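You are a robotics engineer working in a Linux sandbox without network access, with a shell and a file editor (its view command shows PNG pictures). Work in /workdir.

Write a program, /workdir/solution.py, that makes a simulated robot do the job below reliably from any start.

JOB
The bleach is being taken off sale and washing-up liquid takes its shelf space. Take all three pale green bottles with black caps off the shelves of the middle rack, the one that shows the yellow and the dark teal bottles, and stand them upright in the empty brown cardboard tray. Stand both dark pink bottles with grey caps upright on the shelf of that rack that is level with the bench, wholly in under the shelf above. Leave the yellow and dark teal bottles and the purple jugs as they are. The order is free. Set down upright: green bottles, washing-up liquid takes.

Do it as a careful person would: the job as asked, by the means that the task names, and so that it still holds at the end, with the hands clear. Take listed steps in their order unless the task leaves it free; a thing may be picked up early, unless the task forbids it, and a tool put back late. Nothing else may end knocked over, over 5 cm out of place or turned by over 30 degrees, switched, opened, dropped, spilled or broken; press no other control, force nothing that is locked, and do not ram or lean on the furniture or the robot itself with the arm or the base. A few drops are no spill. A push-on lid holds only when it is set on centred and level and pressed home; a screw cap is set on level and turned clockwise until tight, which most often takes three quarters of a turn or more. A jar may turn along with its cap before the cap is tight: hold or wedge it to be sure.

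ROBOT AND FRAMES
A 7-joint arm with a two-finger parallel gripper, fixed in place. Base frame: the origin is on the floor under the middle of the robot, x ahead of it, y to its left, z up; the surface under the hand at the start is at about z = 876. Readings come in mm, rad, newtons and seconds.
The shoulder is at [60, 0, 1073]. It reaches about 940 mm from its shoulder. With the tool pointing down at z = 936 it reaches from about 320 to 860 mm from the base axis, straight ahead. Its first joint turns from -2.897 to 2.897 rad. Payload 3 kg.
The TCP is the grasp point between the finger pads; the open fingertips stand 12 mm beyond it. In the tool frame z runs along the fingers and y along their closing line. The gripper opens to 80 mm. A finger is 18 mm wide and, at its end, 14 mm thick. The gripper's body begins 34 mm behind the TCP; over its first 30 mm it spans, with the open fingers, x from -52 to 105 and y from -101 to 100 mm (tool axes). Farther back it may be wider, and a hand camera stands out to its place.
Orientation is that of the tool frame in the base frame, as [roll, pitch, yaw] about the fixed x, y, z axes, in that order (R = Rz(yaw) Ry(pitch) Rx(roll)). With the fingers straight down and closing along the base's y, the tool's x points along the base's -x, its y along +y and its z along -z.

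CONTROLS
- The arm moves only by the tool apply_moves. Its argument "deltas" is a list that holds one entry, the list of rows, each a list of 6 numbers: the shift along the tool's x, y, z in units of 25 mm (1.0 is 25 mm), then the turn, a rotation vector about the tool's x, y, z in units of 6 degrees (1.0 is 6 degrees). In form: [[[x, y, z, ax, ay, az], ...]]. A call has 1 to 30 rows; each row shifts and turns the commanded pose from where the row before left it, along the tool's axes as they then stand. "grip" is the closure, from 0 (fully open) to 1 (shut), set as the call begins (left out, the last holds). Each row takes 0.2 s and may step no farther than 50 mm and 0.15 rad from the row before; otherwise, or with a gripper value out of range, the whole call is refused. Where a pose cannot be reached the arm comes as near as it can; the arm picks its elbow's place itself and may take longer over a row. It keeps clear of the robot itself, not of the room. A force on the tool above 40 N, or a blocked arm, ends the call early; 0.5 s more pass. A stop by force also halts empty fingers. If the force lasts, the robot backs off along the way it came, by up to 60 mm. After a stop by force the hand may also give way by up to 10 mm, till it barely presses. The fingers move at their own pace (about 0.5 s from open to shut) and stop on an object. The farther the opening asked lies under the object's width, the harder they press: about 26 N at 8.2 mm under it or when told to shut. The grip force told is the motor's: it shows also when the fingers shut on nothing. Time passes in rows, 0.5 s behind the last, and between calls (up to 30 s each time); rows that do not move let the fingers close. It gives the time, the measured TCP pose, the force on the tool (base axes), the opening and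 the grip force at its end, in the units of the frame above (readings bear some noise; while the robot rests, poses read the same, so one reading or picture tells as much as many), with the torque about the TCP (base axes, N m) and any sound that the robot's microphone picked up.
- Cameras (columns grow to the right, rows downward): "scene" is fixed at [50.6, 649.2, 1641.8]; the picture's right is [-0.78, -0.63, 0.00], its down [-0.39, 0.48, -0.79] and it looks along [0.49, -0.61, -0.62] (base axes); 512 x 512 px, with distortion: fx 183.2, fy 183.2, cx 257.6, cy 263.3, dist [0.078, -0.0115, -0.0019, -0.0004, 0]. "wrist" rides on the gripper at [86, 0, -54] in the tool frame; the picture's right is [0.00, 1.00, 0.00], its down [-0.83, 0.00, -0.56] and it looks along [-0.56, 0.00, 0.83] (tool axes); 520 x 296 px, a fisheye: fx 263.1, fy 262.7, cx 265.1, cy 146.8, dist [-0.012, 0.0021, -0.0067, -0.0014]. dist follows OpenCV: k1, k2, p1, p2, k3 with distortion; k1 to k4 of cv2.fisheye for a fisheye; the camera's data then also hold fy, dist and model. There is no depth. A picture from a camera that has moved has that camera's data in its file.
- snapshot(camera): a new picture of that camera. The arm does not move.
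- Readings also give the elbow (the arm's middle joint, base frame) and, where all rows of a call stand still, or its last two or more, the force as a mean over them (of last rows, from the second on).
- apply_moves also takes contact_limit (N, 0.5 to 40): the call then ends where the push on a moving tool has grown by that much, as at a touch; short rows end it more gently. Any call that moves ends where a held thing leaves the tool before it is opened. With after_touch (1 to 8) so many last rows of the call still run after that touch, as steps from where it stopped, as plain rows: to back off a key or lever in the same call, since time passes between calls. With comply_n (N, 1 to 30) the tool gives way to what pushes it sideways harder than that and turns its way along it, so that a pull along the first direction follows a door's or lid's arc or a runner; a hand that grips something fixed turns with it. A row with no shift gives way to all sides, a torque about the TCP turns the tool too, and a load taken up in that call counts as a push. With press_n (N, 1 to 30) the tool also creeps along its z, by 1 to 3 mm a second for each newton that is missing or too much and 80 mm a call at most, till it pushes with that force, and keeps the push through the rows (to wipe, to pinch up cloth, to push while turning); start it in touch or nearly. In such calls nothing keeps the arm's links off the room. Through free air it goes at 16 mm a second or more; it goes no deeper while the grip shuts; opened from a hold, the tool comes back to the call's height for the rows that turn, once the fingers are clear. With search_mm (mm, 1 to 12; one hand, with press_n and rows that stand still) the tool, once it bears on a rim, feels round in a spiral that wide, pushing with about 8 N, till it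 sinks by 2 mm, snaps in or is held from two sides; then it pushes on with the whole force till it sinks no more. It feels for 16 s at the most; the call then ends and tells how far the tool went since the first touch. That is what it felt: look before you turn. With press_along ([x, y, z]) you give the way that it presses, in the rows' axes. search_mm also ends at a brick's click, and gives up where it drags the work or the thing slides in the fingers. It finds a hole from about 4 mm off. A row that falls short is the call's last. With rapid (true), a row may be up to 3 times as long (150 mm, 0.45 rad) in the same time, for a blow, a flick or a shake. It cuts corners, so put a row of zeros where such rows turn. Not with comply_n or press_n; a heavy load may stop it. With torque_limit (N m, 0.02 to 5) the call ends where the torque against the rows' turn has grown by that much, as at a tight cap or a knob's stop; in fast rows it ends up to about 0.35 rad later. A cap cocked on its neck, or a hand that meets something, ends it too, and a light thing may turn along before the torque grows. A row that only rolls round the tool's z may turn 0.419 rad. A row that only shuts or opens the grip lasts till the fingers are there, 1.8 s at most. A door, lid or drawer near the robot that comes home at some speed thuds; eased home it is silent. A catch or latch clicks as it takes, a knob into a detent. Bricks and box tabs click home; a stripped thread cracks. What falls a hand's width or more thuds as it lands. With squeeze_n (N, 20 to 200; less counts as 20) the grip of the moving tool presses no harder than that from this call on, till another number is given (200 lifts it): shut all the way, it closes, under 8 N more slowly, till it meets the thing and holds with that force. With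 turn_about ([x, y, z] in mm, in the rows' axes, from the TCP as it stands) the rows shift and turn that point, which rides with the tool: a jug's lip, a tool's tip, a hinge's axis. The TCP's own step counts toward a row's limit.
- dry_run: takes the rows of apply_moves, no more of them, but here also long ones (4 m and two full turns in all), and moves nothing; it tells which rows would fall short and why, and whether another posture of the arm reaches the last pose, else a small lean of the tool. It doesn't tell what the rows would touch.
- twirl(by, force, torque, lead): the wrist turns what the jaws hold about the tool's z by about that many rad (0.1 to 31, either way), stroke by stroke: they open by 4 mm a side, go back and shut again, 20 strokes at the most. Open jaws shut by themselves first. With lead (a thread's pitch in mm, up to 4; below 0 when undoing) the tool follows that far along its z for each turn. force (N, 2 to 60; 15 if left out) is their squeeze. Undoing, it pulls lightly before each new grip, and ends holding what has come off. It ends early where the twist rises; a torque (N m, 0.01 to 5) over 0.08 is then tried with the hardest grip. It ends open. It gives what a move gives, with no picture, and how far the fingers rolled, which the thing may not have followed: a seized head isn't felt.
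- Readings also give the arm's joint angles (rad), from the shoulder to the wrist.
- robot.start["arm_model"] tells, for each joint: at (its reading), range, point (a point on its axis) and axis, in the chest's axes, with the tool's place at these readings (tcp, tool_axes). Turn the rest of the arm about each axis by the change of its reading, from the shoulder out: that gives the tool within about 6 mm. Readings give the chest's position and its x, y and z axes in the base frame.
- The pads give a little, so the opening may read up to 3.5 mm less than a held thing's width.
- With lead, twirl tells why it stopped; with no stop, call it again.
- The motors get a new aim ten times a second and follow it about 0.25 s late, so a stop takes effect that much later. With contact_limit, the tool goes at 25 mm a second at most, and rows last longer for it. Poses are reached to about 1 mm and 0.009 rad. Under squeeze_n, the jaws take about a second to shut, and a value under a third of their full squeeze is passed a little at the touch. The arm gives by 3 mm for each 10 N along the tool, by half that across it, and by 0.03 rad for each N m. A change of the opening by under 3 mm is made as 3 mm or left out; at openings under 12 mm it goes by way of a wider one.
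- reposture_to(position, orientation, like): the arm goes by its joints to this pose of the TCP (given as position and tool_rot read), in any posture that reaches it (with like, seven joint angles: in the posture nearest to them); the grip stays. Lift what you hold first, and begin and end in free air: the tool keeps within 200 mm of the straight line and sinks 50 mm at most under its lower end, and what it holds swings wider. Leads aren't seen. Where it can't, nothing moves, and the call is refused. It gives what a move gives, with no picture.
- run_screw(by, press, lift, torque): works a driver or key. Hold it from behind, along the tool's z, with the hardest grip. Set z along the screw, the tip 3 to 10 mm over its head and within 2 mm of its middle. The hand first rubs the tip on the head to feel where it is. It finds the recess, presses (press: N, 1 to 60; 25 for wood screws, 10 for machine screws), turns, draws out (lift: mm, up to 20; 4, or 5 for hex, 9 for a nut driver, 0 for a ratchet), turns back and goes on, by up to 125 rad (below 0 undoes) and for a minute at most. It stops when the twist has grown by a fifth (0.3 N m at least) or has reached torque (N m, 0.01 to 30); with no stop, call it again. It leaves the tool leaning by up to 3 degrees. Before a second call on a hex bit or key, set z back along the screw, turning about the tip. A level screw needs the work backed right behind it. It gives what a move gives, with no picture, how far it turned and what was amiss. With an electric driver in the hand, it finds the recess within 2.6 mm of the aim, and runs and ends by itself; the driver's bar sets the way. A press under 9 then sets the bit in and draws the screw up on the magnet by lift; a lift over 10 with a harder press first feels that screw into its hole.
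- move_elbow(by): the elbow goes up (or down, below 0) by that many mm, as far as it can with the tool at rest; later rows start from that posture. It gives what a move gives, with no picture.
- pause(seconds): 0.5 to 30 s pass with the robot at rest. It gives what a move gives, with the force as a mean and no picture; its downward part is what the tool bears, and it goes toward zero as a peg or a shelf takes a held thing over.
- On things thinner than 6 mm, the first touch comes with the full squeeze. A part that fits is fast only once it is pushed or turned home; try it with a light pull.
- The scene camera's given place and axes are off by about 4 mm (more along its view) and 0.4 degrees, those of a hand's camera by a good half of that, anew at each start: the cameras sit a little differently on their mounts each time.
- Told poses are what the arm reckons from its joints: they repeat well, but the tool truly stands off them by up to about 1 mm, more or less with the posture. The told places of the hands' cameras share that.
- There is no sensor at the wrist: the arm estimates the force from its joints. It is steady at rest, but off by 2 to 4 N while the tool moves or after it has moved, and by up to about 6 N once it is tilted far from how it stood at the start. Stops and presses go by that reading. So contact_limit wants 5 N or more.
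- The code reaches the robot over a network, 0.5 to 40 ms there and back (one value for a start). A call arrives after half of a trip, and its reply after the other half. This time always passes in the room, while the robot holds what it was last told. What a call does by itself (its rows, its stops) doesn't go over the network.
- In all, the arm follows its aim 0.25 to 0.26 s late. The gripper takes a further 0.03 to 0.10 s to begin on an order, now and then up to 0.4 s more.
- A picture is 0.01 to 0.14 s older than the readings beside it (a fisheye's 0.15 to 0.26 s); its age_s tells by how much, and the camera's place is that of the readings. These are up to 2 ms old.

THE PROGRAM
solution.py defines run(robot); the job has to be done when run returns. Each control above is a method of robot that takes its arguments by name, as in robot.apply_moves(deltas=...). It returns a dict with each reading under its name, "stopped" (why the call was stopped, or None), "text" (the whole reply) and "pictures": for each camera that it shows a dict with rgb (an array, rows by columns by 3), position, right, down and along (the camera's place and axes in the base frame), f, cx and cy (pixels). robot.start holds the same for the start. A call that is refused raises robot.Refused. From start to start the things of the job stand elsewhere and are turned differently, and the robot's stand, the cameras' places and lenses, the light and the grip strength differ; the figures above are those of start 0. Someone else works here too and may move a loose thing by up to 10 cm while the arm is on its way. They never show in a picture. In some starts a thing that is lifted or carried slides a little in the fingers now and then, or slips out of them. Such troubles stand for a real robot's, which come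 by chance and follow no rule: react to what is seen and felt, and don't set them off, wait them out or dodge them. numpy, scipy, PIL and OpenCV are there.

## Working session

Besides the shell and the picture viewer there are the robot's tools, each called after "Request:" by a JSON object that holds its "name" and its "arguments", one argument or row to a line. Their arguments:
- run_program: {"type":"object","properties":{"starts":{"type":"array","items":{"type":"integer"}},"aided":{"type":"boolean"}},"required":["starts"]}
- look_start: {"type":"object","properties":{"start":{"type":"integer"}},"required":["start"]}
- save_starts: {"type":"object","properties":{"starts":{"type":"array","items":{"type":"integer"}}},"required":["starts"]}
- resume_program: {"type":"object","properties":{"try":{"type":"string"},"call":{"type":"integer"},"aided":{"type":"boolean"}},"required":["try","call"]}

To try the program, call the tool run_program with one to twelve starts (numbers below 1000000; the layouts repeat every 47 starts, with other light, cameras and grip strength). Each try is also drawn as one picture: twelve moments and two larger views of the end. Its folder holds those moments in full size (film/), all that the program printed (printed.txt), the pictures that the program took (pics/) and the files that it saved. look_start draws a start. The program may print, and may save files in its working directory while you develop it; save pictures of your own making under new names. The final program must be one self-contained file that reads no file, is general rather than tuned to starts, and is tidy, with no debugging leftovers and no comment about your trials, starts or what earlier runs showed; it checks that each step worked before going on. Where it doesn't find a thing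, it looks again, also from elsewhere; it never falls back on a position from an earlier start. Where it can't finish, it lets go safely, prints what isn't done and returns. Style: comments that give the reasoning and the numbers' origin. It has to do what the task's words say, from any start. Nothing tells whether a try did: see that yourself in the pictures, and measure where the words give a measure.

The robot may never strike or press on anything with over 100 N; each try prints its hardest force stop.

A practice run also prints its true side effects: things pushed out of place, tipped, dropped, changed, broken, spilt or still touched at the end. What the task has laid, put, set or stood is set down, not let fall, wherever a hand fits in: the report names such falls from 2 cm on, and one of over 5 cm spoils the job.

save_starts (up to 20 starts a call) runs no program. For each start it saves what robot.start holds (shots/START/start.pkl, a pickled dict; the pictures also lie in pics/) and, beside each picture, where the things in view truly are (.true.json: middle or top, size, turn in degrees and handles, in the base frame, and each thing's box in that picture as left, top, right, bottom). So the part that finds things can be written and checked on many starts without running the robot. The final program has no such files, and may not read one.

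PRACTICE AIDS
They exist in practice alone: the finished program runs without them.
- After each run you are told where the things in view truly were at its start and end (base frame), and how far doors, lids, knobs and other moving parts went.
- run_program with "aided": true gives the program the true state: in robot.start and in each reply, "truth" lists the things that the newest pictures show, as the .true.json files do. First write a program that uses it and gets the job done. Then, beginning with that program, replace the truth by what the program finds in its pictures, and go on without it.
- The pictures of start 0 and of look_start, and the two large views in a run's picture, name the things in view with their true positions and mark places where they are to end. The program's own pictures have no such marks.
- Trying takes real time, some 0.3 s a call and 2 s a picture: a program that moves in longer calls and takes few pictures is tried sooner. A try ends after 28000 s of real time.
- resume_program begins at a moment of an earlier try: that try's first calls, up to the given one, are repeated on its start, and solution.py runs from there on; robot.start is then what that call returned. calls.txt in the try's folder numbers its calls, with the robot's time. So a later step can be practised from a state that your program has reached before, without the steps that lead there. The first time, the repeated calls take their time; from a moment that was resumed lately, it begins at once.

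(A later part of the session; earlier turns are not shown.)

```bash
cd /workdir && wc -l src/*.py dev/spy.py && cat src/a_arm.py src/b_world.py
```

```text
  135 src/a_arm.py
  248 src/b_world.py
  239 src/c_plan.py
  206 src/d1_picture.py
  177 src/d2_things.py
  101 src/d3_eyes.py
  112 src/e_hand.py
  382 src/f_job.py
   71 dev/spy.py
 1671 total
import contextlib
import functools

import cv2
import numpy as np
from scipy import ndimage
from scipy.linalg import solve_banded
from scipy.optimize import minimize
from scipy.spatial.transform import Rotation as Rot

UP = np.array([0.0, 0.0, 1.0])


def unit(angle):
    return np.array([np.cos(angle), np.sin(angle)])


def norm(v):
    return np.sqrt((v * v).sum(-1))


# ------------------------------------------------------------------ the arm
# Link lengths and twists (modified Denavit-Hartenberg; mm, quarter turns), the joints' senses, zeros and
# ranges, all as robot.start["arm_model"] tells them.
SHOULDER = np.array([60.0, 0.0, 1073.0])
LINKS = [(0, 0, 0), (0, 0, -1), (0, 316, 1), (82.5, 0, 1), (-82.5, 384, -1), (0, 0, 1), (88, 0, 1)]
TOOL_LENGTH = 207.0
SENSE = np.array([1, 1, 1, -1, 1, -1, 1.0])
ZERO = np.array([0, 0, 0, 0, 0, np.pi, np.pi])
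Q_MIN = np.array([-2.862, -1.727, -2.862, 0.105, -2.862, -0.575, -3.647])
Q_MAX = np.array([2.862, 1.727, 2.862, 3.036, 2.862, 3.124, 2.076])
Q_SPARE = 0.08  # plans keep this far from the joints' ends, as the arm's own posture differs a little
LEVER = 200.0  # mm that one rad of the tool's turn counts for


def frames(q):
    """Axes (n, 8, 3, 3) and origins (n, 8, 3) of the seven links and the tool for postures q (n, 7)."""
    t = np.atleast_2d(q) * SENSE + ZERO
    c, s = np.cos(t)[..., None], np.sin(t)[..., None]
    R, P = np.empty((len(t), 8, 3, 3)), np.empty((len(t), 8, 3))
    (x, y, z), p = np.eye(3), SHOULDER
    for i, (a, d, twist) in enumerate(LINKS):
        if twist:
            y, z = twist * z, -twist * y
        p = p + a * x + d * z
        x, y = c[:, i] * x + s[:, i] * y, c[:, i] * y - s[:, i] * x
        R[:, i, :, 0], R[:, i, :, 1], R[:, i, :, 2], P[:, i] = x, y, z, p
    R[:, 7], P[:, 7] = R[:, 6], p + TOOL_LENGTH * z
    return R, P


def tool_pose(q):
    R, P = frames(q)
    return (P[0, 7], R[0, 7]) if np.ndim(q) == 1 else (P[:, 7], R[:, 7])


def jacobian(R, P):
    """(n, 6, 7): the TCP's shift and the tool's turn (times LEVER) for each joint."""
    axes = R[:, :7, :, 2] * SENSE[:, None]
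    return np.concatenate([np.cross(axes, P[:, 7:] - P[:, :7]), LEVER * axes], 2).transpose(0, 2, 1)


def least_step(J, error, damping=3.0):
    """The smallest joint step that removes the error."""
    Jt = J.transpose(0, 2, 1)
    return (Jt @ np.linalg.solve(J @ Jt + damping ** 2 * np.eye(J.shape[1]), error[..., None]))[..., 0]


def self_motion(J):
    """The joint direction that swings the elbow and leaves the tool at rest."""
    return np.linalg.svd(J)[2][:, -1]


def agility(R, P):
    """How far each posture is from a singular one, and the slope of that by the joints. Where the tool moves less
    than 15 mm per rad in its worst direction, the arm jams or starts to shake; so what it has above that is counted
    like mm of clearance. A stretched elbow is singular too, but harmless and needed for the deepest bottles."""
    J = jacobian(R, P)
    squares, ways = np.linalg.eigh(J @ J.transpose(0, 2, 1))
    least, way = np.sqrt(np.abs(squares[:, 0])), ways[:, None, :, 0]
    shifts, turns = J[:, :3].transpose(0, 2, 1), J[:, 3:].transpose(0, 2, 1)
    parts = (way @ J).transpose(0, 2, 1) / (least[:, None, None] + 1e-6)
    inner = np.cumsum(parts * turns, 1)
    outer_shift, outer_turn = (np.cumsum((parts * x)[:, ::-1], 1)[:, ::-1] - parts * x for x in (shifts, turns))
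    slope = (way[..., :3] * (np.cross(turns, outer_shift) + np.cross(inner, shifts))
             + way[..., 3:] * np.cross(turns, outer_turn)).sum(2) / LEVER
    straight = np.maximum(1 - np.arccos(np.clip((R[:, 2, :, 2] * R[:, 4, :, 2]).sum(1), -1, 1)), 0)
    slope[:, 3] -= 120 * (straight > 0)
    return least - 15 + 120 * straight, slope


def solve_ik(p, R, q, rounds=30, spare=Q_SPARE):
    """Postures for the tool pose (p, R), from q by smallest steps, as the arm does itself; and the miss."""
    q = np.atleast_2d(q)
    for _ in range(rounds):
        F, P = frames(q)
        turn = Rot.from_matrix(R @ F[:, 7].transpose(0, 2, 1)).as_rotvec()
        error = np.concatenate([p - P[:, 7], LEVER * turn], 1)
        if np.abs(error).max() < 0.05:
            break
        step = least_step(jacobian(F, P), error)
        step *= 0.5 / np.maximum(0.5, np.abs(step).max(1, keepdims=True))
        q = np.clip(q + step, Q_MIN + spare, Q_MAX - spare)
    return q, norm(error)


def tool_axes(yaw, pitch, camera_up=False):
    """Fingers pointing along yaw and down by pitch, closing along a level line."""
    yaw, pitch, side = np.broadcast_arrays(yaw, pitch, np.where(camera_up, -1.0, 1.0))
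    z = np.stack([np.cos(yaw) * np.cos(pitch), np.sin(yaw) * np.cos(pitch), -np.sin(pitch)], -1)
    y = np.stack([-np.sin(yaw) * side, np.cos(yaw) * side, 0 * side], -1)
    return np.stack([np.cross(y, z), y, z], -1)


# Balls (x, y, z, radius) that cover each link in its own axes. Those of the upper arm and forearm are 6 mm
# oversize, because the elbow's place is only foreseen, not commanded.
ARM_BALLS = {
    0: [(0, -75, 0, 62), (0, -25, 0, 62), (0, -35, -65, 62), (0, 0, -130, 66), (0, 0, -190, 72)],
    1: [(0, 0, 75, 62), (0, 0, 25, 62), (0, -65, 35, 62), (0, -125, 5, 64), (0, -175, 0, 64)],
    2: [(0, 0, -95, 66), (30, 25, -55, 64), (82, 58, 0, 62), (82, 20, 0, 62)],
    3: [(0, 0, 20, 62), (0, 0, 58, 62), (-45, 40, 30, 64), (-82, 95, 0, 66)],
    4: [(0, 0, -230, 64), (0, 30, -190, 58), (0, 65, -155, 44), (0, 82, -115, 40), (0, 90, -75, 41),
        (0, 90, -40, 45), (0, 82, 0, 55), (0, 40, 0, 57)],
    5: [(0, 0, 6, 53), (45, 8, 4, 52), (88, 43, 0, 52), (88, 10, 0, 49), (88, -20, 0, 49)],
    6: [(0, 0, 55, 48), (0, 0, 80, 48), (0, -42, 84, 29), (0, -64, 86, 25)],
}
# The hand in the tool's axes: its body (y within 101, from 34 mm behind the TCP), the block on its -x side
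# (out to 52), and the camera with its stalk (out to 105 and more).
HAND_BALLS = ([(0, y, -56, 24) for y in (-78, -52, -26, 0, 26, 52, 78)]
              + [(0, y, -84, 30) for y in (-73, -44, -15, 15, 44, 73)]
              + [(x, y, -46, 13) for x in (-8, 8) for y in (-89, 89)]
              + [(-40, y, z, 17) for y in (-14, 14) for z in (-52, -72)]
              + [(0, 85, -112, 16), (42, 0, -92, 15), (64, 0, -80, 15), (88, 0, -58, 25)])
CAMERA_AT = np.array([86.0, 0.0, -54.0])
FINGER_BALLS = [(8, 3, 11), (11, -13, 12), (14, -28, 14)]  # out from the pad's face, z, radius
# ------------------------------------------------------------------ shapes and distances
# A solid is an upright box with rounded edges: x, y, yaw, half length, half width, edge radius, foot, top.
def solid(xy, yaw, half_x, half_y, radius, foot, top):
    return xy[0], xy[1], yaw, half_x, half_y, radius, foot, top


# The robot's own plate and the mast with its head, measured in the pictures.
ROBOT_SOLIDS = [solid((-20, 40), 0, 185, 170, 0, 680, 745), solid((-160, 168), 0, 32, 32, 32, 700, 1600),
                solid((-140, 168), 0, 45, 98, 20, 1515, 1620)]


def solid_gap(s, c, ball):
    """Distance of balls (centres c; radius, added radius, half height: so also upright drums) from solids s."""
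    dx, dy = c[..., 0] - s[..., 0], c[..., 1] - s[..., 1]
    a = np.abs(dx * s[..., 2] + dy * s[..., 3]) - s[..., 4]
    b = np.abs(dy * s[..., 2] - dx * s[..., 3]) - s[..., 5]
    flat = (np.sqrt(np.maximum(a, 0) ** 2 + np.maximum(b, 0) ** 2) + np.minimum(np.maximum(a, b), 0)
            - s[..., 6] - ball[..., 1])
    high = np.abs(c[..., 2] - s[..., 7]) - s[..., 8] - ball[..., 2]
    return (np.sqrt(np.maximum(flat, 0) ** 2 + np.maximum(high, 0) ** 2) + np.minimum(np.maximum(flat, high), 0)
            - ball[..., 0])


class Space:
    """The arm, with its fingers at some opening and perhaps a load, among solids."""

    def __init__(self, solids, opening, load=None):
        """load: (up, drums), the room's up in the tool's axes and (centre in these axes, radius, half height)."""
        balls = [(link, *b, 0, 0) for link, bs in ARM_BALLS.items() for b in bs]
        balls += [(7, *b, 0, 0) for b in HAND_BALLS]
        balls += [(7, 0, side * (opening / 2 + y), z, r, 0, 0) for y, z, r in FINGER_BALLS for side in (-1, 1)]
        self.up, drums = load or (None, [])
        balls += [(7, *centre, 0, r, h) for centre, r, h in drums]
        balls = np.array(balls, float)
        self.link, self.local, self.ball = balls[:, 0].astype(int), balls[:, 1:4], balls[:, 4:]
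        self.starts = np.searchsorted(self.link, np.arange(9))
        self.reach = self.ball[:, :1] + self.ball[:, [1, 1, 2]]
        self.reach[(self.link == 0) & (self.local[:, 2] < -100)] = -1e4  # the arm's foot meets nothing new

        x, y, yaw, hx, hy, r, foot, top = np.array(list(solids) + ROBOT_SOLIDS, float).T
        c, s = np.cos(yaw), np.sin(yaw)
        self.solids = np.stack([x, y, c, s, hx - r, hy - r, r, (foot + top) / 2, (top - foot) / 2], 1)
        self.middle = self.solids[:, [0, 1, 7]]
        self.extent = np.stack([abs(c) * hx + abs(s) * hy, abs(s) * hx + abs(c) * hy, (top - foot) / 2], 1)

        # The hand and its load against the shoulder, the upper arm and the thick part of the forearm.
        late = np.flatnonzero((self.link >= 5) & ((self.ball[:, 0] > 23) | (self.ball[:, 1] > 0)))
        forearm = np.flatnonzero(self.link == 4)[:5]
        pairs = [(i, j) for i in late for j in np.flatnonzero(self.link <= 1)]
        pairs += [(i, j) for i in late if self.link[i] == 7 for j in forearm]
        self.pair_a, self.pair_b = np.array(pairs).T
        size = self.ball[:, 0] + np.hypot(self.ball[:, 1], self.ball[:, 2])
        self.pair_size = size[self.pair_a] + size[self.pair_b]

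    def centres(self, R, P):
        out = np.empty((len(R), len(self.link), 3))
        for k in range(8):
            part = slice(self.starts[k], self.starts[k + 1])
            out[:, part] = self.local[part] @ R[:, k].transpose(0, 2, 1) + P[:, k, None]
        return out

    def near(self, C, within):
        """Posture, ball and solid numbers and the gap, for all pairs whose bounding boxes come within this."""
        low, high = (C - self.reach).min((0, 1)) - within, (C + self.reach).max((0, 1)) + within
        some = np.flatnonzero(((self.middle + self.extent > low) & (self.middle - self.extent < high)).all(1))
        close = True
        for k in range(3):
            limit = (self.reach[:, k, None] + self.extent[some, k] + within).astype(np.float32)
            close = close & (np.abs(C[..., k, None].astype(np.float32)
                                    - self.middle[some, k].astype(np.float32)) < limit)
        n, b, s = np.nonzero(close)
        return n, b, some[s], solid_gap(self.solids[some[s]], C[n, b], self.ball[b])

    def gap(self, q, within=40.0):
        """The least clearance at each posture, up to the given bound."""
        q = np.atleast_2d(q)
        if len(q) == 0:
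            return np.zeros(0)
        if len(q) > 200:
            return np.concatenate([self.gap(q[i:i + 200], within) for i in range(0, len(q), 200)])
        R, P = frames(q)
        C = self.centres(R, P)
        own = (norm(C[:, self.pair_a] - C[:, self.pair_b]) - self.pair_size).min(1)
        out = np.minimum(np.minimum(own, agility(R, P)[0]), within)
        n, _, _, d = self.near(C, within)
        np.minimum.at(out, n, d)
        return out

    def contacts(self, R, P, within):
        """Posture number, gap and the gap's slope by the joints, for all pairs that come within this."""
        C = self.centres(R, P)
        n, b, s, d = self.near(C, within)
        n, b, s, d = (v[d < within] for v in (n, b, s, d))
        away = (solid_gap(self.solids[s][:, None], C[n, b][:, None] + 0.1 * np.eye(3), self.ball[b][:, None])
                - d[:, None]) / 0.1
        between = C[:, self.pair_a] - C[:, self.pair_b]
        own = norm(between) - self.pair_size
        m, k = np.nonzero(own < within)
        first = np.concatenate([0 * n, self.link[self.pair_b[k]] + 1])
        n, b, d = np.concatenate([n, m]), np.concatenate([b, self.pair_a[k]]), np.concatenate([d, own[m, k]])
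        away = np.concatenate([away, between[m, k] / norm(between[m, k])[:, None]])
        axes = R[n, :7, :, 2] * SENSE[:, None]
        slope = (np.cross(axes, C[n, b][:, None] - P[n, :7]) * away[:, None]).sum(2)
        joints = np.arange(7)
        slope *= (joints >= first[:, None]) & (joints <= self.link[b][:, None])
        free, freer = agility(R, P)
        m = np.flatnonzero(free < within)
        return np.r_[n, m], np.r_[d, free[m]], np.vstack([slope, freer[m]])

    def level(self, q, rounds=3):
        """The nearest postures in which the load hangs upright, and whether that was reached."""
        if self.up is None:
            return q, np.ones(len(q), bool)
        for _ in range(rounds):
            R, P = frames(q)
            lean = np.cross(R[:, 7] @ self.up, UP)[:, :2]
            q = np.clip(q + least_step(jacobian(R, P)[:, 3:5], LEVER * lean), Q_MIN + Q_SPARE, Q_MAX - Q_SPARE)
        return q, (frames(q)[0][:, 7] @ self.up)[:, 2] > np.cos(0.02)


# ------------------------------------------------------------------ the rack and the goods
BENCH = 876.0  # the bench top and the shelf that is level with it
UPPER = 1250.0  # the next shelf up
# The rack's build, measured in its own axes (u into it from its front, v to the left from its middle).
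POST_INSIDE, BAY, RACK_DEPTH, LIP = 490.0, 533.0, 382.0, 30.0
DECKS = (UPPER, 1613.0, 1985.0)
CARD_DROP = 75.0  # a price card hangs down this far from a deck's top
TRAY_HALF, TRAY_HEIGHT, TRAY_WALL = np.array([150.0, 100.0]), 60.0, 4.0

# Each kind of goods as a stack of (foot, top, half depth, half width, edge radius, shift to the left),
# measured in pictures rectified to the thing's own plane.
STACKS = {
    "green": [(0, 155, 35, 35, 35, 0), (155, 172, 30, 30, 30, 0), (172, 184, 23, 23, 23, 0), (184, 206, 16, 16, 16, 0)],
    "pink": [(0, 145, 33, 33, 33, 0), (145, 165, 29, 29, 29, 0), (165, 182, 22, 22, 22, 0), (182, 216, 16, 16, 16, 0)],
    "purple": [(0, 195, 29, 59, 20, 0), (195, 214, 28, 52, 22, 0), (214, 226, 23, 38, 20, 3),
               (226, 253, 17, 17, 17, 5)],
    "yellow": [(0, 198, 23, 38, 15, 0), (198, 209, 21, 29, 17, 0), (209, 243, 19, 19, 19, 0)],
    "teal": [(0, 135, 25, 47, 18, 0), (135, 155, 24, 38, 18, 9), (155, 175, 22, 27, 20, 19),
             (175, 214, 18, 19, 18, 21)],
}
WANTED = {"green": 3, "pink": 2, "tray": 1}
GRIP_HEIGHT = {"green": 198.0, "pink": 202.0}  # on the cap, with the fingertips just clear of the shoulder


class Plan2D:
    """A place and a turn in the plan view, with the axes that go with them."""

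    def __init__(self, xy, yaw):
        self.xy, self.yaw = np.array(xy, float), yaw

    def to_base(self, uv):
        return self.xy + np.asarray(uv) @ [unit(self.yaw), unit(self.yaw + np.pi / 2)]

    def to_own(self, xy):
        return (np.asarray(xy)[..., :2] - self.xy) @ [unit(-self.yaw), unit(np.pi / 2 - self.yaw)]

    def point(self, u, v, z):
        u, v, z = np.broadcast_arrays(u, v, z)
        return np.concatenate([self.to_base(np.stack([u, v], -1)), z[..., None]], -1)

    def box(self, u0, u1, v0, v1, foot, top, radius=0):
        middle = self.to_base([(u0 + u1) / 2, (v0 + v1) / 2])
        return solid(middle, self.yaw, abs(u1 - u0) / 2, abs(v1 - v0) / 2, radius, foot, top)


class Thing(Plan2D):
    def __init__(self, kind, xy, z, yaw=0.0):
        super().__init__(xy, yaw)
        self.kind, self.z, self.moves = kind, z, 0

    @property
    def pose(self):
        return np.r_[self.xy, self.yaw]

    def solids(self):
        if self.kind == "tray":
            (a, b), w, z, top = TRAY_HALF, TRAY_WALL, self.z, self.z + TRAY_HEIGHT
            return [self.box(-a, a, -b, b, z, z + w), self.box(-a, a, -b, w - b, z, top), self.box(-a, a, b - w, b, z, top),
                    self.box(-a, w - a, -b, b, z, top), self.box(a - w, a, -b, b, z, top)]
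        return [self.box(-a, a, left - b, left + b, self.z + foot, self.z + top, r)
                for foot, top, a, b, r, left in STACKS[self.kind]]

    def grip_point(self):
        return np.array([*self.xy, self.z + GRIP_HEIGHT[self.kind]])

    def as_load(self, R):
        """This bottle as it hangs from a tool with axes R that holds it by the cap."""
        up = R.T @ UP
        return up, [(up * ((foot + top) / 2 - GRIP_HEIGHT[self.kind]), r, (top - foot) / 2)
                    for foot, top, r, *_ in STACKS[self.kind]]


def rack_solids(rack, cards):
    """Bench, decks, posts, wall, the racks at either side (shut off whole), the sign and the price cards."""
    out = [rack.box(-420, RACK_DEPTH, -1000, 1600, BENCH - 60, BENCH),
           rack.box(RACK_DEPTH, RACK_DEPTH + 100, -BAY, BAY, 0, 2100),
           rack.box(-3, RACK_DEPTH, -BAY, BAY, DECKS[1] - LIP, 2100),
           rack.box(0, RACK_DEPTH, -BAY, BAY, UPPER - LIP, UPPER),
           rack.box(-25, 0, -POST_INSIDE + 5, -900, 1335, 1900)]
    for side in (-1, 1):
        out += [rack.box(-3, 12, side * POST_INSIDE, side * BAY, BENCH, 2100),
                rack.box(RACK_DEPTH - 12, RACK_DEPTH, side * POST_INSIDE, side * BAY, BENCH, 2100),
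                rack.box(-12, RACK_DEPTH, side * BAY, side * 1600, BENCH, 2100)]
    return out + [rack.box(-5, 2, v0, v1, deck - CARD_DROP, deck) for v0, v1, deck in cards]


class Scene:
    """What is known of the room."""

    def __init__(self, camera):
        self.rack = None
        self.things, self.cards, self.clutter = [], [], []
        self.fixtures = [solid(camera, 0, 50, 50, 50, camera[2] - 50, camera[2] + 50)]  # the scene camera

    def solids(self, *without):
        if self.rack is None:
            # Until the rack is found the arm keeps near its base and high up, where it started.
            return self.fixtures + [solid((inner + 300) * unit(a), a, 300, 600, 0, 0, top)
                                    for a in np.radians([-90, -45, 0, 45, 90]) for inner, top in ((545, 2500), (270, 1100))]
        return (self.fixtures + rack_solids(self.rack, self.cards) + self.clutter
                + [s for thing in self.things if thing not in without for s in thing.solids()])

    def screens(self):
        """What hides things from a camera, apart from other things."""
        return rack_solids(self.rack, self.cards)[2:]

    def surface(self, point):
        """The height of the shelf or bench under a point."""
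        return UPPER if point[2] > UPPER and self.rack.to_own(point)[0] > 0 else BENCH

    def of_kind(self, *kinds):
        return [thing for thing in self.things if thing.kind in kinds]

    @property
    def tray(self):
        return next(iter(self.of_kind("tray")), None)

    def missing(self):
        return [kind for kind, count in WANTED.items() for _ in range(count - len(self.of_kind(kind)))]

    def in_place(self, thing):
        if thing.kind == "green":
            return bool(self.tray) and thing.z < UPPER and (np.abs(self.tray.to_own(thing.xy)) < TRAY_HALF - 30).all()
        u, v = self.rack.to_own(thing.xy)
        return thing.z < UPPER and u > 50 and abs(v) < POST_INSIDE - 33

    def pending(self):
        return [thing for thing in self.of_kind("green", "pink") if not self.in_place(thing)]
```

```bash
cd /workdir && cat src/c_plan.py src/e_hand.py
```

```text
# ------------------------------------------------------------------ planning
RNG = np.random.default_rng(0)
Q_WEIGHT = np.array([1.0, 1.0, 0.8, 0.8, 0.45, 0.45, 0.3])  # by how far each joint swings the arm
PLAIN = np.array([0, 0, 0.03, 0, 0.01, 0, 0])  # a slight liking for an untwisted upper arm and forearm
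SOFT = 11.0  # mm; the cost of nearness falls by a factor e over this


def nearness(space, q, R, P, margin=-np.inf):
    """Cost of each posture for being near things (steeply so within margin) or joint ends: value, slope and
    curvature (Gauss-Newton)."""
    n, d, slope = space.contacts(R, P, 4 * SOFT)
    steep = np.exp(-np.maximum(d, -5) / SOFT)
    r = steep * (1 + np.maximum(-5 - d, 0) / SOFT) - np.exp(-4) + 0.5 * np.maximum(margin - d, 0)
    dr = -(steep / SOFT + 0.5 * (d < margin))[:, None] * slope
    over = 5 * (np.maximum(q - Q_MAX + 0.25, 0) - np.maximum(Q_MIN + 0.25 - q, 0))
    cost, g, H = (over ** 2).sum(1), 5 * over, 25.0 * (over != 0)[:, None] * np.eye(7)
    np.add.at(cost, n, r * r)
    np.add.at(g, n, r[:, None] * dr)
    np.add.at(H, n, dr[:, :, None] * dr[:, None])
    return cost, g, H


def aim_error(R, P, points, axes, any_yaw):
    """The tool's miss (mm) from these points and axes, and its slope by the joints."""
    turn = np.cross(UP, (R[:, 7] @ axes[:, 2, :, None])[..., 0])
    slope = jacobian(R, P)
    if any_yaw:
        slope[:, 5] = 0
    else:
        y, wanted = R[:, 7, :, 1], axes[:, :, 1]
        turn[:, 2] = np.arctan2(np.cross(wanted, y)[:, 2], (wanted * y)[:, :2].sum(1))
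    return np.concatenate([P[:, 7] - points, LEVER * turn], 1), slope


def postures_at(space, points, axes, any_yaw=True, tries=60, keep=6):
    """For each aim (a point and tool axes, which may turn about the vertical) the roomiest few postures that
    reach it. Returns them with their clearance and the number of their aim."""
    points, axes = np.broadcast_arrays(np.reshape(points, (-1, 3, 1)), np.reshape(axes, (-1, 3, 3)))
    points = points[..., 0]
    aim = np.repeat(np.arange(len(points)), tries)
    q = RNG.uniform(Q_MIN, Q_MAX, (len(aim), 7))
    q[:, 0] = np.arctan2(points[aim, 1], points[aim, 0] - SHOULDER[0]) + RNG.uniform(-1.3, 1.3, len(aim))
    q[:, 1], q[:, 3] = RNG.uniform(-1.0, 1.5, len(aim)), RNG.uniform(0.6, 2.6, len(aim))

    def stepped(step, limit):
        step = step * limit / np.maximum(limit, np.abs(step).max(1, keepdims=True))
        return np.clip(q + step, Q_MIN + Q_SPARE, Q_MAX - Q_SPARE)

    for _ in range(25):
        error, slope = aim_error(*frames(q), points[aim], axes[aim], any_yaw)
        q = stepped(least_step(slope, -error, 10.0), 0.5)
    good = (norm(error) < 60) & ((frames(q)[0][:, 7, 2] * axes[aim, 2]).sum(1) > 0)
    q, aim = q[good], aim[good]
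    # From there each posture slides, with the TCP in place, to where it has the most room. Those that have become
    # alike or stay stuck in something are dropped on the way.
    for turn in range(29):
        if len(q) == 0:
            return q, np.zeros(0), aim
        R, P = frames(q)
        error, slope = aim_error(R, P, points[aim], axes[aim], any_yaw)
        cost, g, H = nearness(space, q, R, P)
        cost, g = cost + (PLAIN * q * q).sum(1), g + PLAIN * q
        St = slope.transpose(0, 2, 1)
        step = -np.linalg.solve(H + St @ slope + 1.5 * np.eye(7), g[..., None] + St @ error[..., None])[..., 0]
        if turn < 28:
            q = stepped(step, 0.3 if turn < 16 else 0.1 if turn < 24 else 0.01)
        if turn in (3, 9, 28):
            most = {3: tries // 3, 9: max(keep, tries // 6), 28: keep}[turn]
            chosen = [[] for _ in points]
            for i in np.argsort(cost + 0.2 * (error ** 2).sum(1)):
                own = chosen[aim[i]]
                if len(own) < most and (turn < 28 or norm(error[i]) < 1.0) and (
                        not own or norm((q[own] - q[i]) * Q_WEIGHT).min() > 0.3):
                    own.append(i)
            chosen = np.array(sum(chosen, []), int)
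            q, aim = q[chosen], aim[chosen]
    return q, space.gap(q), aim


STEP = 0.022  # weighted rad between a path's postures: 15 mm or so at the hand


def respace(path, step=STEP):
    along = np.concatenate([[0], np.cumsum(norm(np.diff(path, axis=0) * Q_WEIGHT) + 1e-9)])
    at = np.linspace(0, along[-1], max(4, int(along[-1] / step) + 2))
    return np.stack([np.interp(at, along, column) for column in path.T], 1)


def slide(space, q, targets, twists, margin, steps=12):
    """Branches from the postures q. Each heads for its target or, where it has a twist, shifts and turns the tool
    by it, and slides along whatever is in its way. Returns their postures and how many of each are free."""
    trail, count, alive = [], np.zeros(len(q), int), np.ones(len(q), bool)
    by_tool = norm(twists) > 0
    stiff = np.diag(Q_WEIGHT ** 2)
    for turn in range(steps + 1):
        R, P = frames(q)
        J = jacobian(R, P)
        n, d, slope = space.contacts(R, P, margin + 25)
        if turn:
            alive[n[d < margin]] = False
            alive &= norm((q - last) * Q_WEIGHT) > 0.1 * STEP
            count += alive
            trail.append(q)
        if turn == steps or not alive.any():
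            break
        want = np.where(by_tool[:, None], least_step(J, twists, 20.0), targets - q)
        want *= np.minimum(1, 1.4 * STEP / (norm(want * Q_WEIGHT) + 1e-9))[:, None]
        H, g = np.tile(stiff, (len(q), 1, 1)), want @ stiff
        if space.up is not None:
            lean, tip = np.cross(R[:, 7] @ space.up, UP)[:, :2], J[:, 3:5] / LEVER
            H, g = H + 300 * tip.transpose(0, 2, 1) @ tip, g + 300 * (lean[:, None] @ tip)[:, 0]
        step, held, stuck = want, np.zeros(len(n), bool), np.zeros(q.shape, bool)
        for _ in range(3):
            new = ~held & (d + (slope * step[n]).sum(1) < margin + 2)
            np.add.at(H, n[new], 1e-3 * slope[new, :, None] * slope[new, None])
            np.add.at(g, n[new], 1e-3 * slope[new] * np.minimum(margin + 2.5 - d[new, None], 3))
            held |= new
            stuck |= np.where(step < 0, q + step < Q_MIN + Q_SPARE, q + step > Q_MAX - Q_SPARE)
            step = np.linalg.solve(H + 1e3 * stuck[:, None] * np.eye(7), g[..., None])[..., 0]
        step *= np.minimum(1, 1.5 * STEP / (norm(step * Q_WEIGHT) + 1e-9))[:, None]
        last, q = q, np.clip(q + step, Q_MIN + Q_SPARE / 2, Q_MAX - Q_SPARE / 2)
    return np.stack(trail, 1), count


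def search(space, starts, goals, margin, rounds):
    """A rough free path from one of the starts to one of the goals: two random trees that grow towards each
    other, a batch of branches at a time."""
    nodes = [starts, goals]
    ways = [[q[None] for q in ends] for ends in nodes]  # the path from its root to each node
    places = [tool_pose(ends)[0] for ends in nodes]

    def nearest(side, q):
        a, b = nodes[side] * Q_WEIGHT, q * Q_WEIGHT
        square = (a * a).sum(1) - 2 * b @ a.T + (b * b).sum(1)[:, None]
        return square.argmin(1), square.min(1)

    for turn in range(rounds):
        side = turn % 2
        own, other = nodes[side], nodes[1 - side]
        # Some branches head for the other tree, some for anywhere ...
        lures = np.unique(np.r_[RNG.integers(len(other), size=30), np.arange(len(other))[-20:]])
        lures = lures[np.argsort(nearest(side, other[lures])[1])]
        lures = np.r_[lures[:3], RNG.choice(lures, 4)]
        anywhere = np.vstack([RNG.uniform(Q_MIN, Q_MAX, (3, 7)), RNG.choice(other, 4) + RNG.normal(0, 0.6, (4, 7))])
        targets = np.vstack([other[lures], anywhere])
        # ... and some shift and turn the hand from the tree's lonely ends, which is what gets out of narrows.
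        picks = RNG.integers(len(own), size=40)
        picks = picks[np.argsort((norm(places[side][picks, None] - places[side]) < 60).sum(1))[:10]]
        twists = np.vstack([np.zeros((len(targets), 6)), RNG.normal(0, 1, (10, 6)) * [70, 70, 25, 10, 10, 35]])
        roots = np.r_[nearest(side, targets)[0], picks]
        trails, count = slide(space, own[roots], np.vstack([targets, own[picks]]), twists, margin)
        for k in np.flatnonzero(count):
            way = np.vstack([ways[side][roots[k]], trails[k, :count[k]]])
            if k < len(lures) and norm((way[-1] - targets[k]) * Q_WEIGHT) < 0.6 * STEP:
                path = np.vstack([way, ways[1 - side][lures[k]][::-1]])
                return path[::-1] if side else path
            ways[side].append(way)
        nodes[side] = np.array([way[-1] for way in ways[side]])
        places[side] = tool_pose(nodes[side])[0]
    return None


def polish(space, path, margin, rounds=36):
    """Shorten the path and move it away from things. Where it is narrow it is also freed of elbow swings, which
    rows cannot command."""
    for turn in range(rounds):
        if turn % 9 == 0:
            path = respace(path)
        n = len(path)
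        R, P = frames(path)
        J = jacobian(R, P)
        _, g, H = nearness(space, path, R, P, margin)
        g, H = 10 * STEP * g, 10 * STEP * H
        if space.up is not None:
            lean, slope = -np.cross(R[:, 7] @ space.up, UP)[:, :2], J[:, 3:5] / LEVER
            g += 3000 * (lean[:, None] @ slope)[:, 0]
            H += 3000 * slope.transpose(0, 2, 1) @ slope
        if turn % 3 == 0:
            narrow = ndimage.maximum_filter1d(np.clip((32 - space.gap(path)) / 14, 0, 1), 7)
        swing = self_motion(J[1:] + J[:-1])
        link = (np.diag(Q_WEIGHT ** 2 + 0.1)
                + (1.5 + 25 * narrow[1:, None, None]) * swing[:, :, None] * swing[:, None]) / STEP
        pull = (link @ np.diff(path, axis=0)[..., None])[..., 0]
        g[1:] += pull
        g[:-1] -= pull
        H[1:] += link
        H[:-1] += link
        H += 0.25 * np.eye(7)
        H[[0, -1]] += 1e9 * np.eye(7)
        band = np.zeros((27, 7 * n))
        for i in range(7):
            for j in range(7):
                band[13 + i - j, j::7] = H[:, i, j]
                band[6 + i - j, 7 + j::7] = band[20 + i - j, j:-7:7] = -link[:, i, j]
        step = -solve_banded((13, 13), band, g.ravel()).reshape(n, 7)
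        limit = 0.08 if turn < rounds - 6 else 0.015
        step *= min(0.8, limit / (norm(step * Q_WEIGHT).max() + 1e-9))
        path = path + step
    return path


def least_gap(space, path):
    """The clearance along a path; below zero if it runs into a joint's end."""
    ends = path[[0, -1]]
    if (path < np.minimum(Q_MIN + 0.03, ends.min(0) - 0.01)).any() or (
            path > np.maximum(Q_MAX - 0.03, ends.max(0) + 0.01)).any():
        return -99.0
    return space.gap(respace(path, STEP / 3)).min()


def way_out(space, q):
    """A short path from posture q to where it has some room, for when something has turned out to be very near."""
    path = [q]
    while len(path) < 12 and space.gap(path[-1])[0] < 3:
        _, g, H = nearness(space, path[-1][None], *frames(path[-1]), 6)
        step = -np.linalg.solve(H[0] + 100 * np.diag(Q_WEIGHT ** 2), g[0])
        path.append(space.level(path[-1][None] + step * min(1, 0.3 * STEP / norm(step * Q_WEIGHT + 1e-9)))[0][0])


def find_path(space, starts, goals, rounds=150, wanted=8.0):
    """A smooth path with the wanted clearance if there is one, else with half of it; else None. Its ends may have
    less, but it gets no closer than they are."""
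    starts, goals = np.atleast_2d(starts), np.atleast_2d(goals)
    if len(starts) == 0 or len(goals) == 0:
        return None
    if len(starts) == len(goals) == 1 and norm((starts - goals) * Q_WEIGHT) < STEP:
        return np.vstack([starts, goals])
    tight = min(space.gap(starts).max(), space.gap(goals).max()) - 1
    if tight < -3:
        return None
    for margin in (wanted, wanted / 2):
        margin = min(margin, tight)
        rough = search(space, starts[space.gap(starts) > margin], goals[space.gap(goals) > margin], margin, rounds)
        if rough is not None:
            path = polish(space, rough, margin)
            if least_gap(space, path) > margin - 1.5:
                return path
    return None
# ------------------------------------------------------------------ driving the arm
class Trouble(Exception):
    """A step did not go as planned."""


class Strayed(Trouble):
    """The arm has left its path without touching anything; a new path will do."""


class Stopped(Trouble):
    """The arm or its load has met something."""


class Slipped(Trouble):
    """The load has left the fingers."""


class Arm:
    def __init__(self, robot):
        self.robot, self.holding = robot, None  # what it holds, as a load for Space
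        self.read(robot.start)

    def read(self, reply):
        self.q, self.p = np.array(reply["joint angles"]), np.array(reply["position"])
        self.R = Rot.from_euler("xyz", reply["tool_rot"]).as_matrix()
        self.width, self.force = reply["grip_width"], np.array(reply["wrist_force"])
        return reply

    def rows(self, points, axes, **options):
        """One call through these tool poses. Counting from the measured pose makes up for the arm's sag."""
        p, R = np.vstack([self.p, points]), np.concatenate([self.R[None], axes])
        back = R[:-1].transpose(0, 2, 1)
        shift = (back @ np.diff(p, axis=0)[..., None])[..., 0] / 25
        turn = Rot.from_matrix(back @ R[1:]).as_rotvec() / np.radians(6)
        return self.read(self.robot.apply_moves(deltas=[np.hstack([shift, turn]).tolist()], **options))

    def shift(self, by, step, **options):
        n = int(np.clip(np.ceil(norm(by) / step), 1, 30))
        return self.rows(self.p + np.arange(1, n + 1)[:, None] / n * by, np.repeat(self.R[None], n, 0), **options)

    def grip(self, opening):
        self.read(self.robot.apply_moves(deltas=[[[0.0] * 6] * 2], grip=float(1 - opening / 80)))

    def rest(self):
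        self.check(self.read(self.robot.pause(seconds=0.5)))

    def check(self, reply):
        if self.holding and self.width < 20:
            raise Slipped("a bottle slipped out of the fingers")
        if reply["stopped"]:
            raise Stopped(f"the arm was stopped ({reply['stopped']})")

    def swing_elbow(self, q):
        """To posture q, which has the tool where it is, in small steps so that the tool stays in place."""
        start = self.q
        p, R = tool_pose(q)
        for f in np.linspace(0, 1, int(np.abs(q - start).max() / 0.3) + 2)[1:]:
            like = solve_ik(p, R, start + f * (q - start), spare=0.02)[0][0]
            try:
                self.check(self.read(self.robot.reposture_to(
                    position=p.tolist(), orientation=Rot.from_matrix(R).as_euler("xyz").tolist(), like=like.tolist())))
            except self.robot.Refused as why:
                raise Strayed(f"the elbow could not be swung ({why})")

    def foresee(self, space, path, least):
        """How many postures of the path rows alone will follow with this clearance, the elbow going its own way."""
        q, own = self.q, []
        for planned, p, R in zip(path, *tool_pose(path)):
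            q, miss = solve_ik(p, R, q, 6, spare=0.0)
            spare = [np.minimum(each - Q_MIN, Q_MAX - each) for each in (q[0], planned)]
            if miss[0] > 1.0 or np.abs(q[0] - planned).max() > 0.6 or (spare[0] < np.minimum(spare[1] - 0.04, 0.1)).any():
                break
            own.append(q[0])
        return int(np.cumprod(space.gap(np.reshape(own, (-1, 7))) > least[:len(own)]).sum())

    def follow(self, space, path, **options):
        """Drive along a path: by rows as far as they keep to it, then the elbow is put right where there is room."""
        path = respace(path, STEP / 2)
        room = space.gap(path)
        at, swung = 0, False
        while at < len(path) - 1:
            end = at + self.foresee(space, path[at + 1:], np.minimum(room[at + 1:] - 2.5, 18))
            if end == at and swung:  # a swing leaves the elbow a few mm off; the links' balls allow for that
                end = at + self.foresee(space, path[at + 1:at + 9], np.minimum(room[at + 1:] - 7, 5))
                if end == at:
                    raise Strayed("the arm cannot keep to its path")
            elif end < len(path) - 1:
                roomy = at + np.flatnonzero(room[at:end + 1] >= min(room[at:end + 1].max(), 20))
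                if not swung and (end == at or (roomy[0] == at and np.abs(self.q - path[at]).max() > 0.08)):
                    self.swing_elbow(path[at])
                    swung = True
                    continue
                end = roomy[-1] if roomy[-1] > at else end
            at, swung = at + self.glide(path[at:end + 1], room[at:end + 1], **options), False

    def glide(self, path, room, **options):
        """One call along as much of the path as fits in it; returns how many postures that was. The arm lags
        0.25 s and cuts corners, so rows are short where it is narrow."""
        p, R = tool_pose(path)
        pace = np.clip(0.9 * ndimage.minimum_filter1d(room, 7), 7, 30 if self.holding else 38)[1:]
        turn = Rot.from_matrix(R[:-1].transpose(0, 2, 1) @ R[1:]).magnitude()
        rows = np.cumsum(np.max([norm(np.diff(p, axis=0)), 330 * turn, 220 * np.abs(np.diff(path, axis=0)).max(1)], 0)
                         / pace + 1e-6)
        count = max(1, int((rows < 27).sum()))
        n = int(np.ceil(rows[count - 1])) + 2
        ramp = np.minimum(1, np.minimum(np.arange(n) + 1, n - np.arange(n)) / 3)  # the bottle must not swing
        at = np.interp(np.cumsum(ramp) / ramp.sum() * rows[count - 1], np.r_[0, rows], np.arange(len(path)))
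        p, R = tool_pose(np.stack([np.interp(at, np.arange(len(path)), column) for column in path.T], 1))
        self.check(self.rows(p, R, **options))
        if norm(self.p - p[-1]) > 6:
            raise Strayed("the arm fell short of its path")
        return count
```

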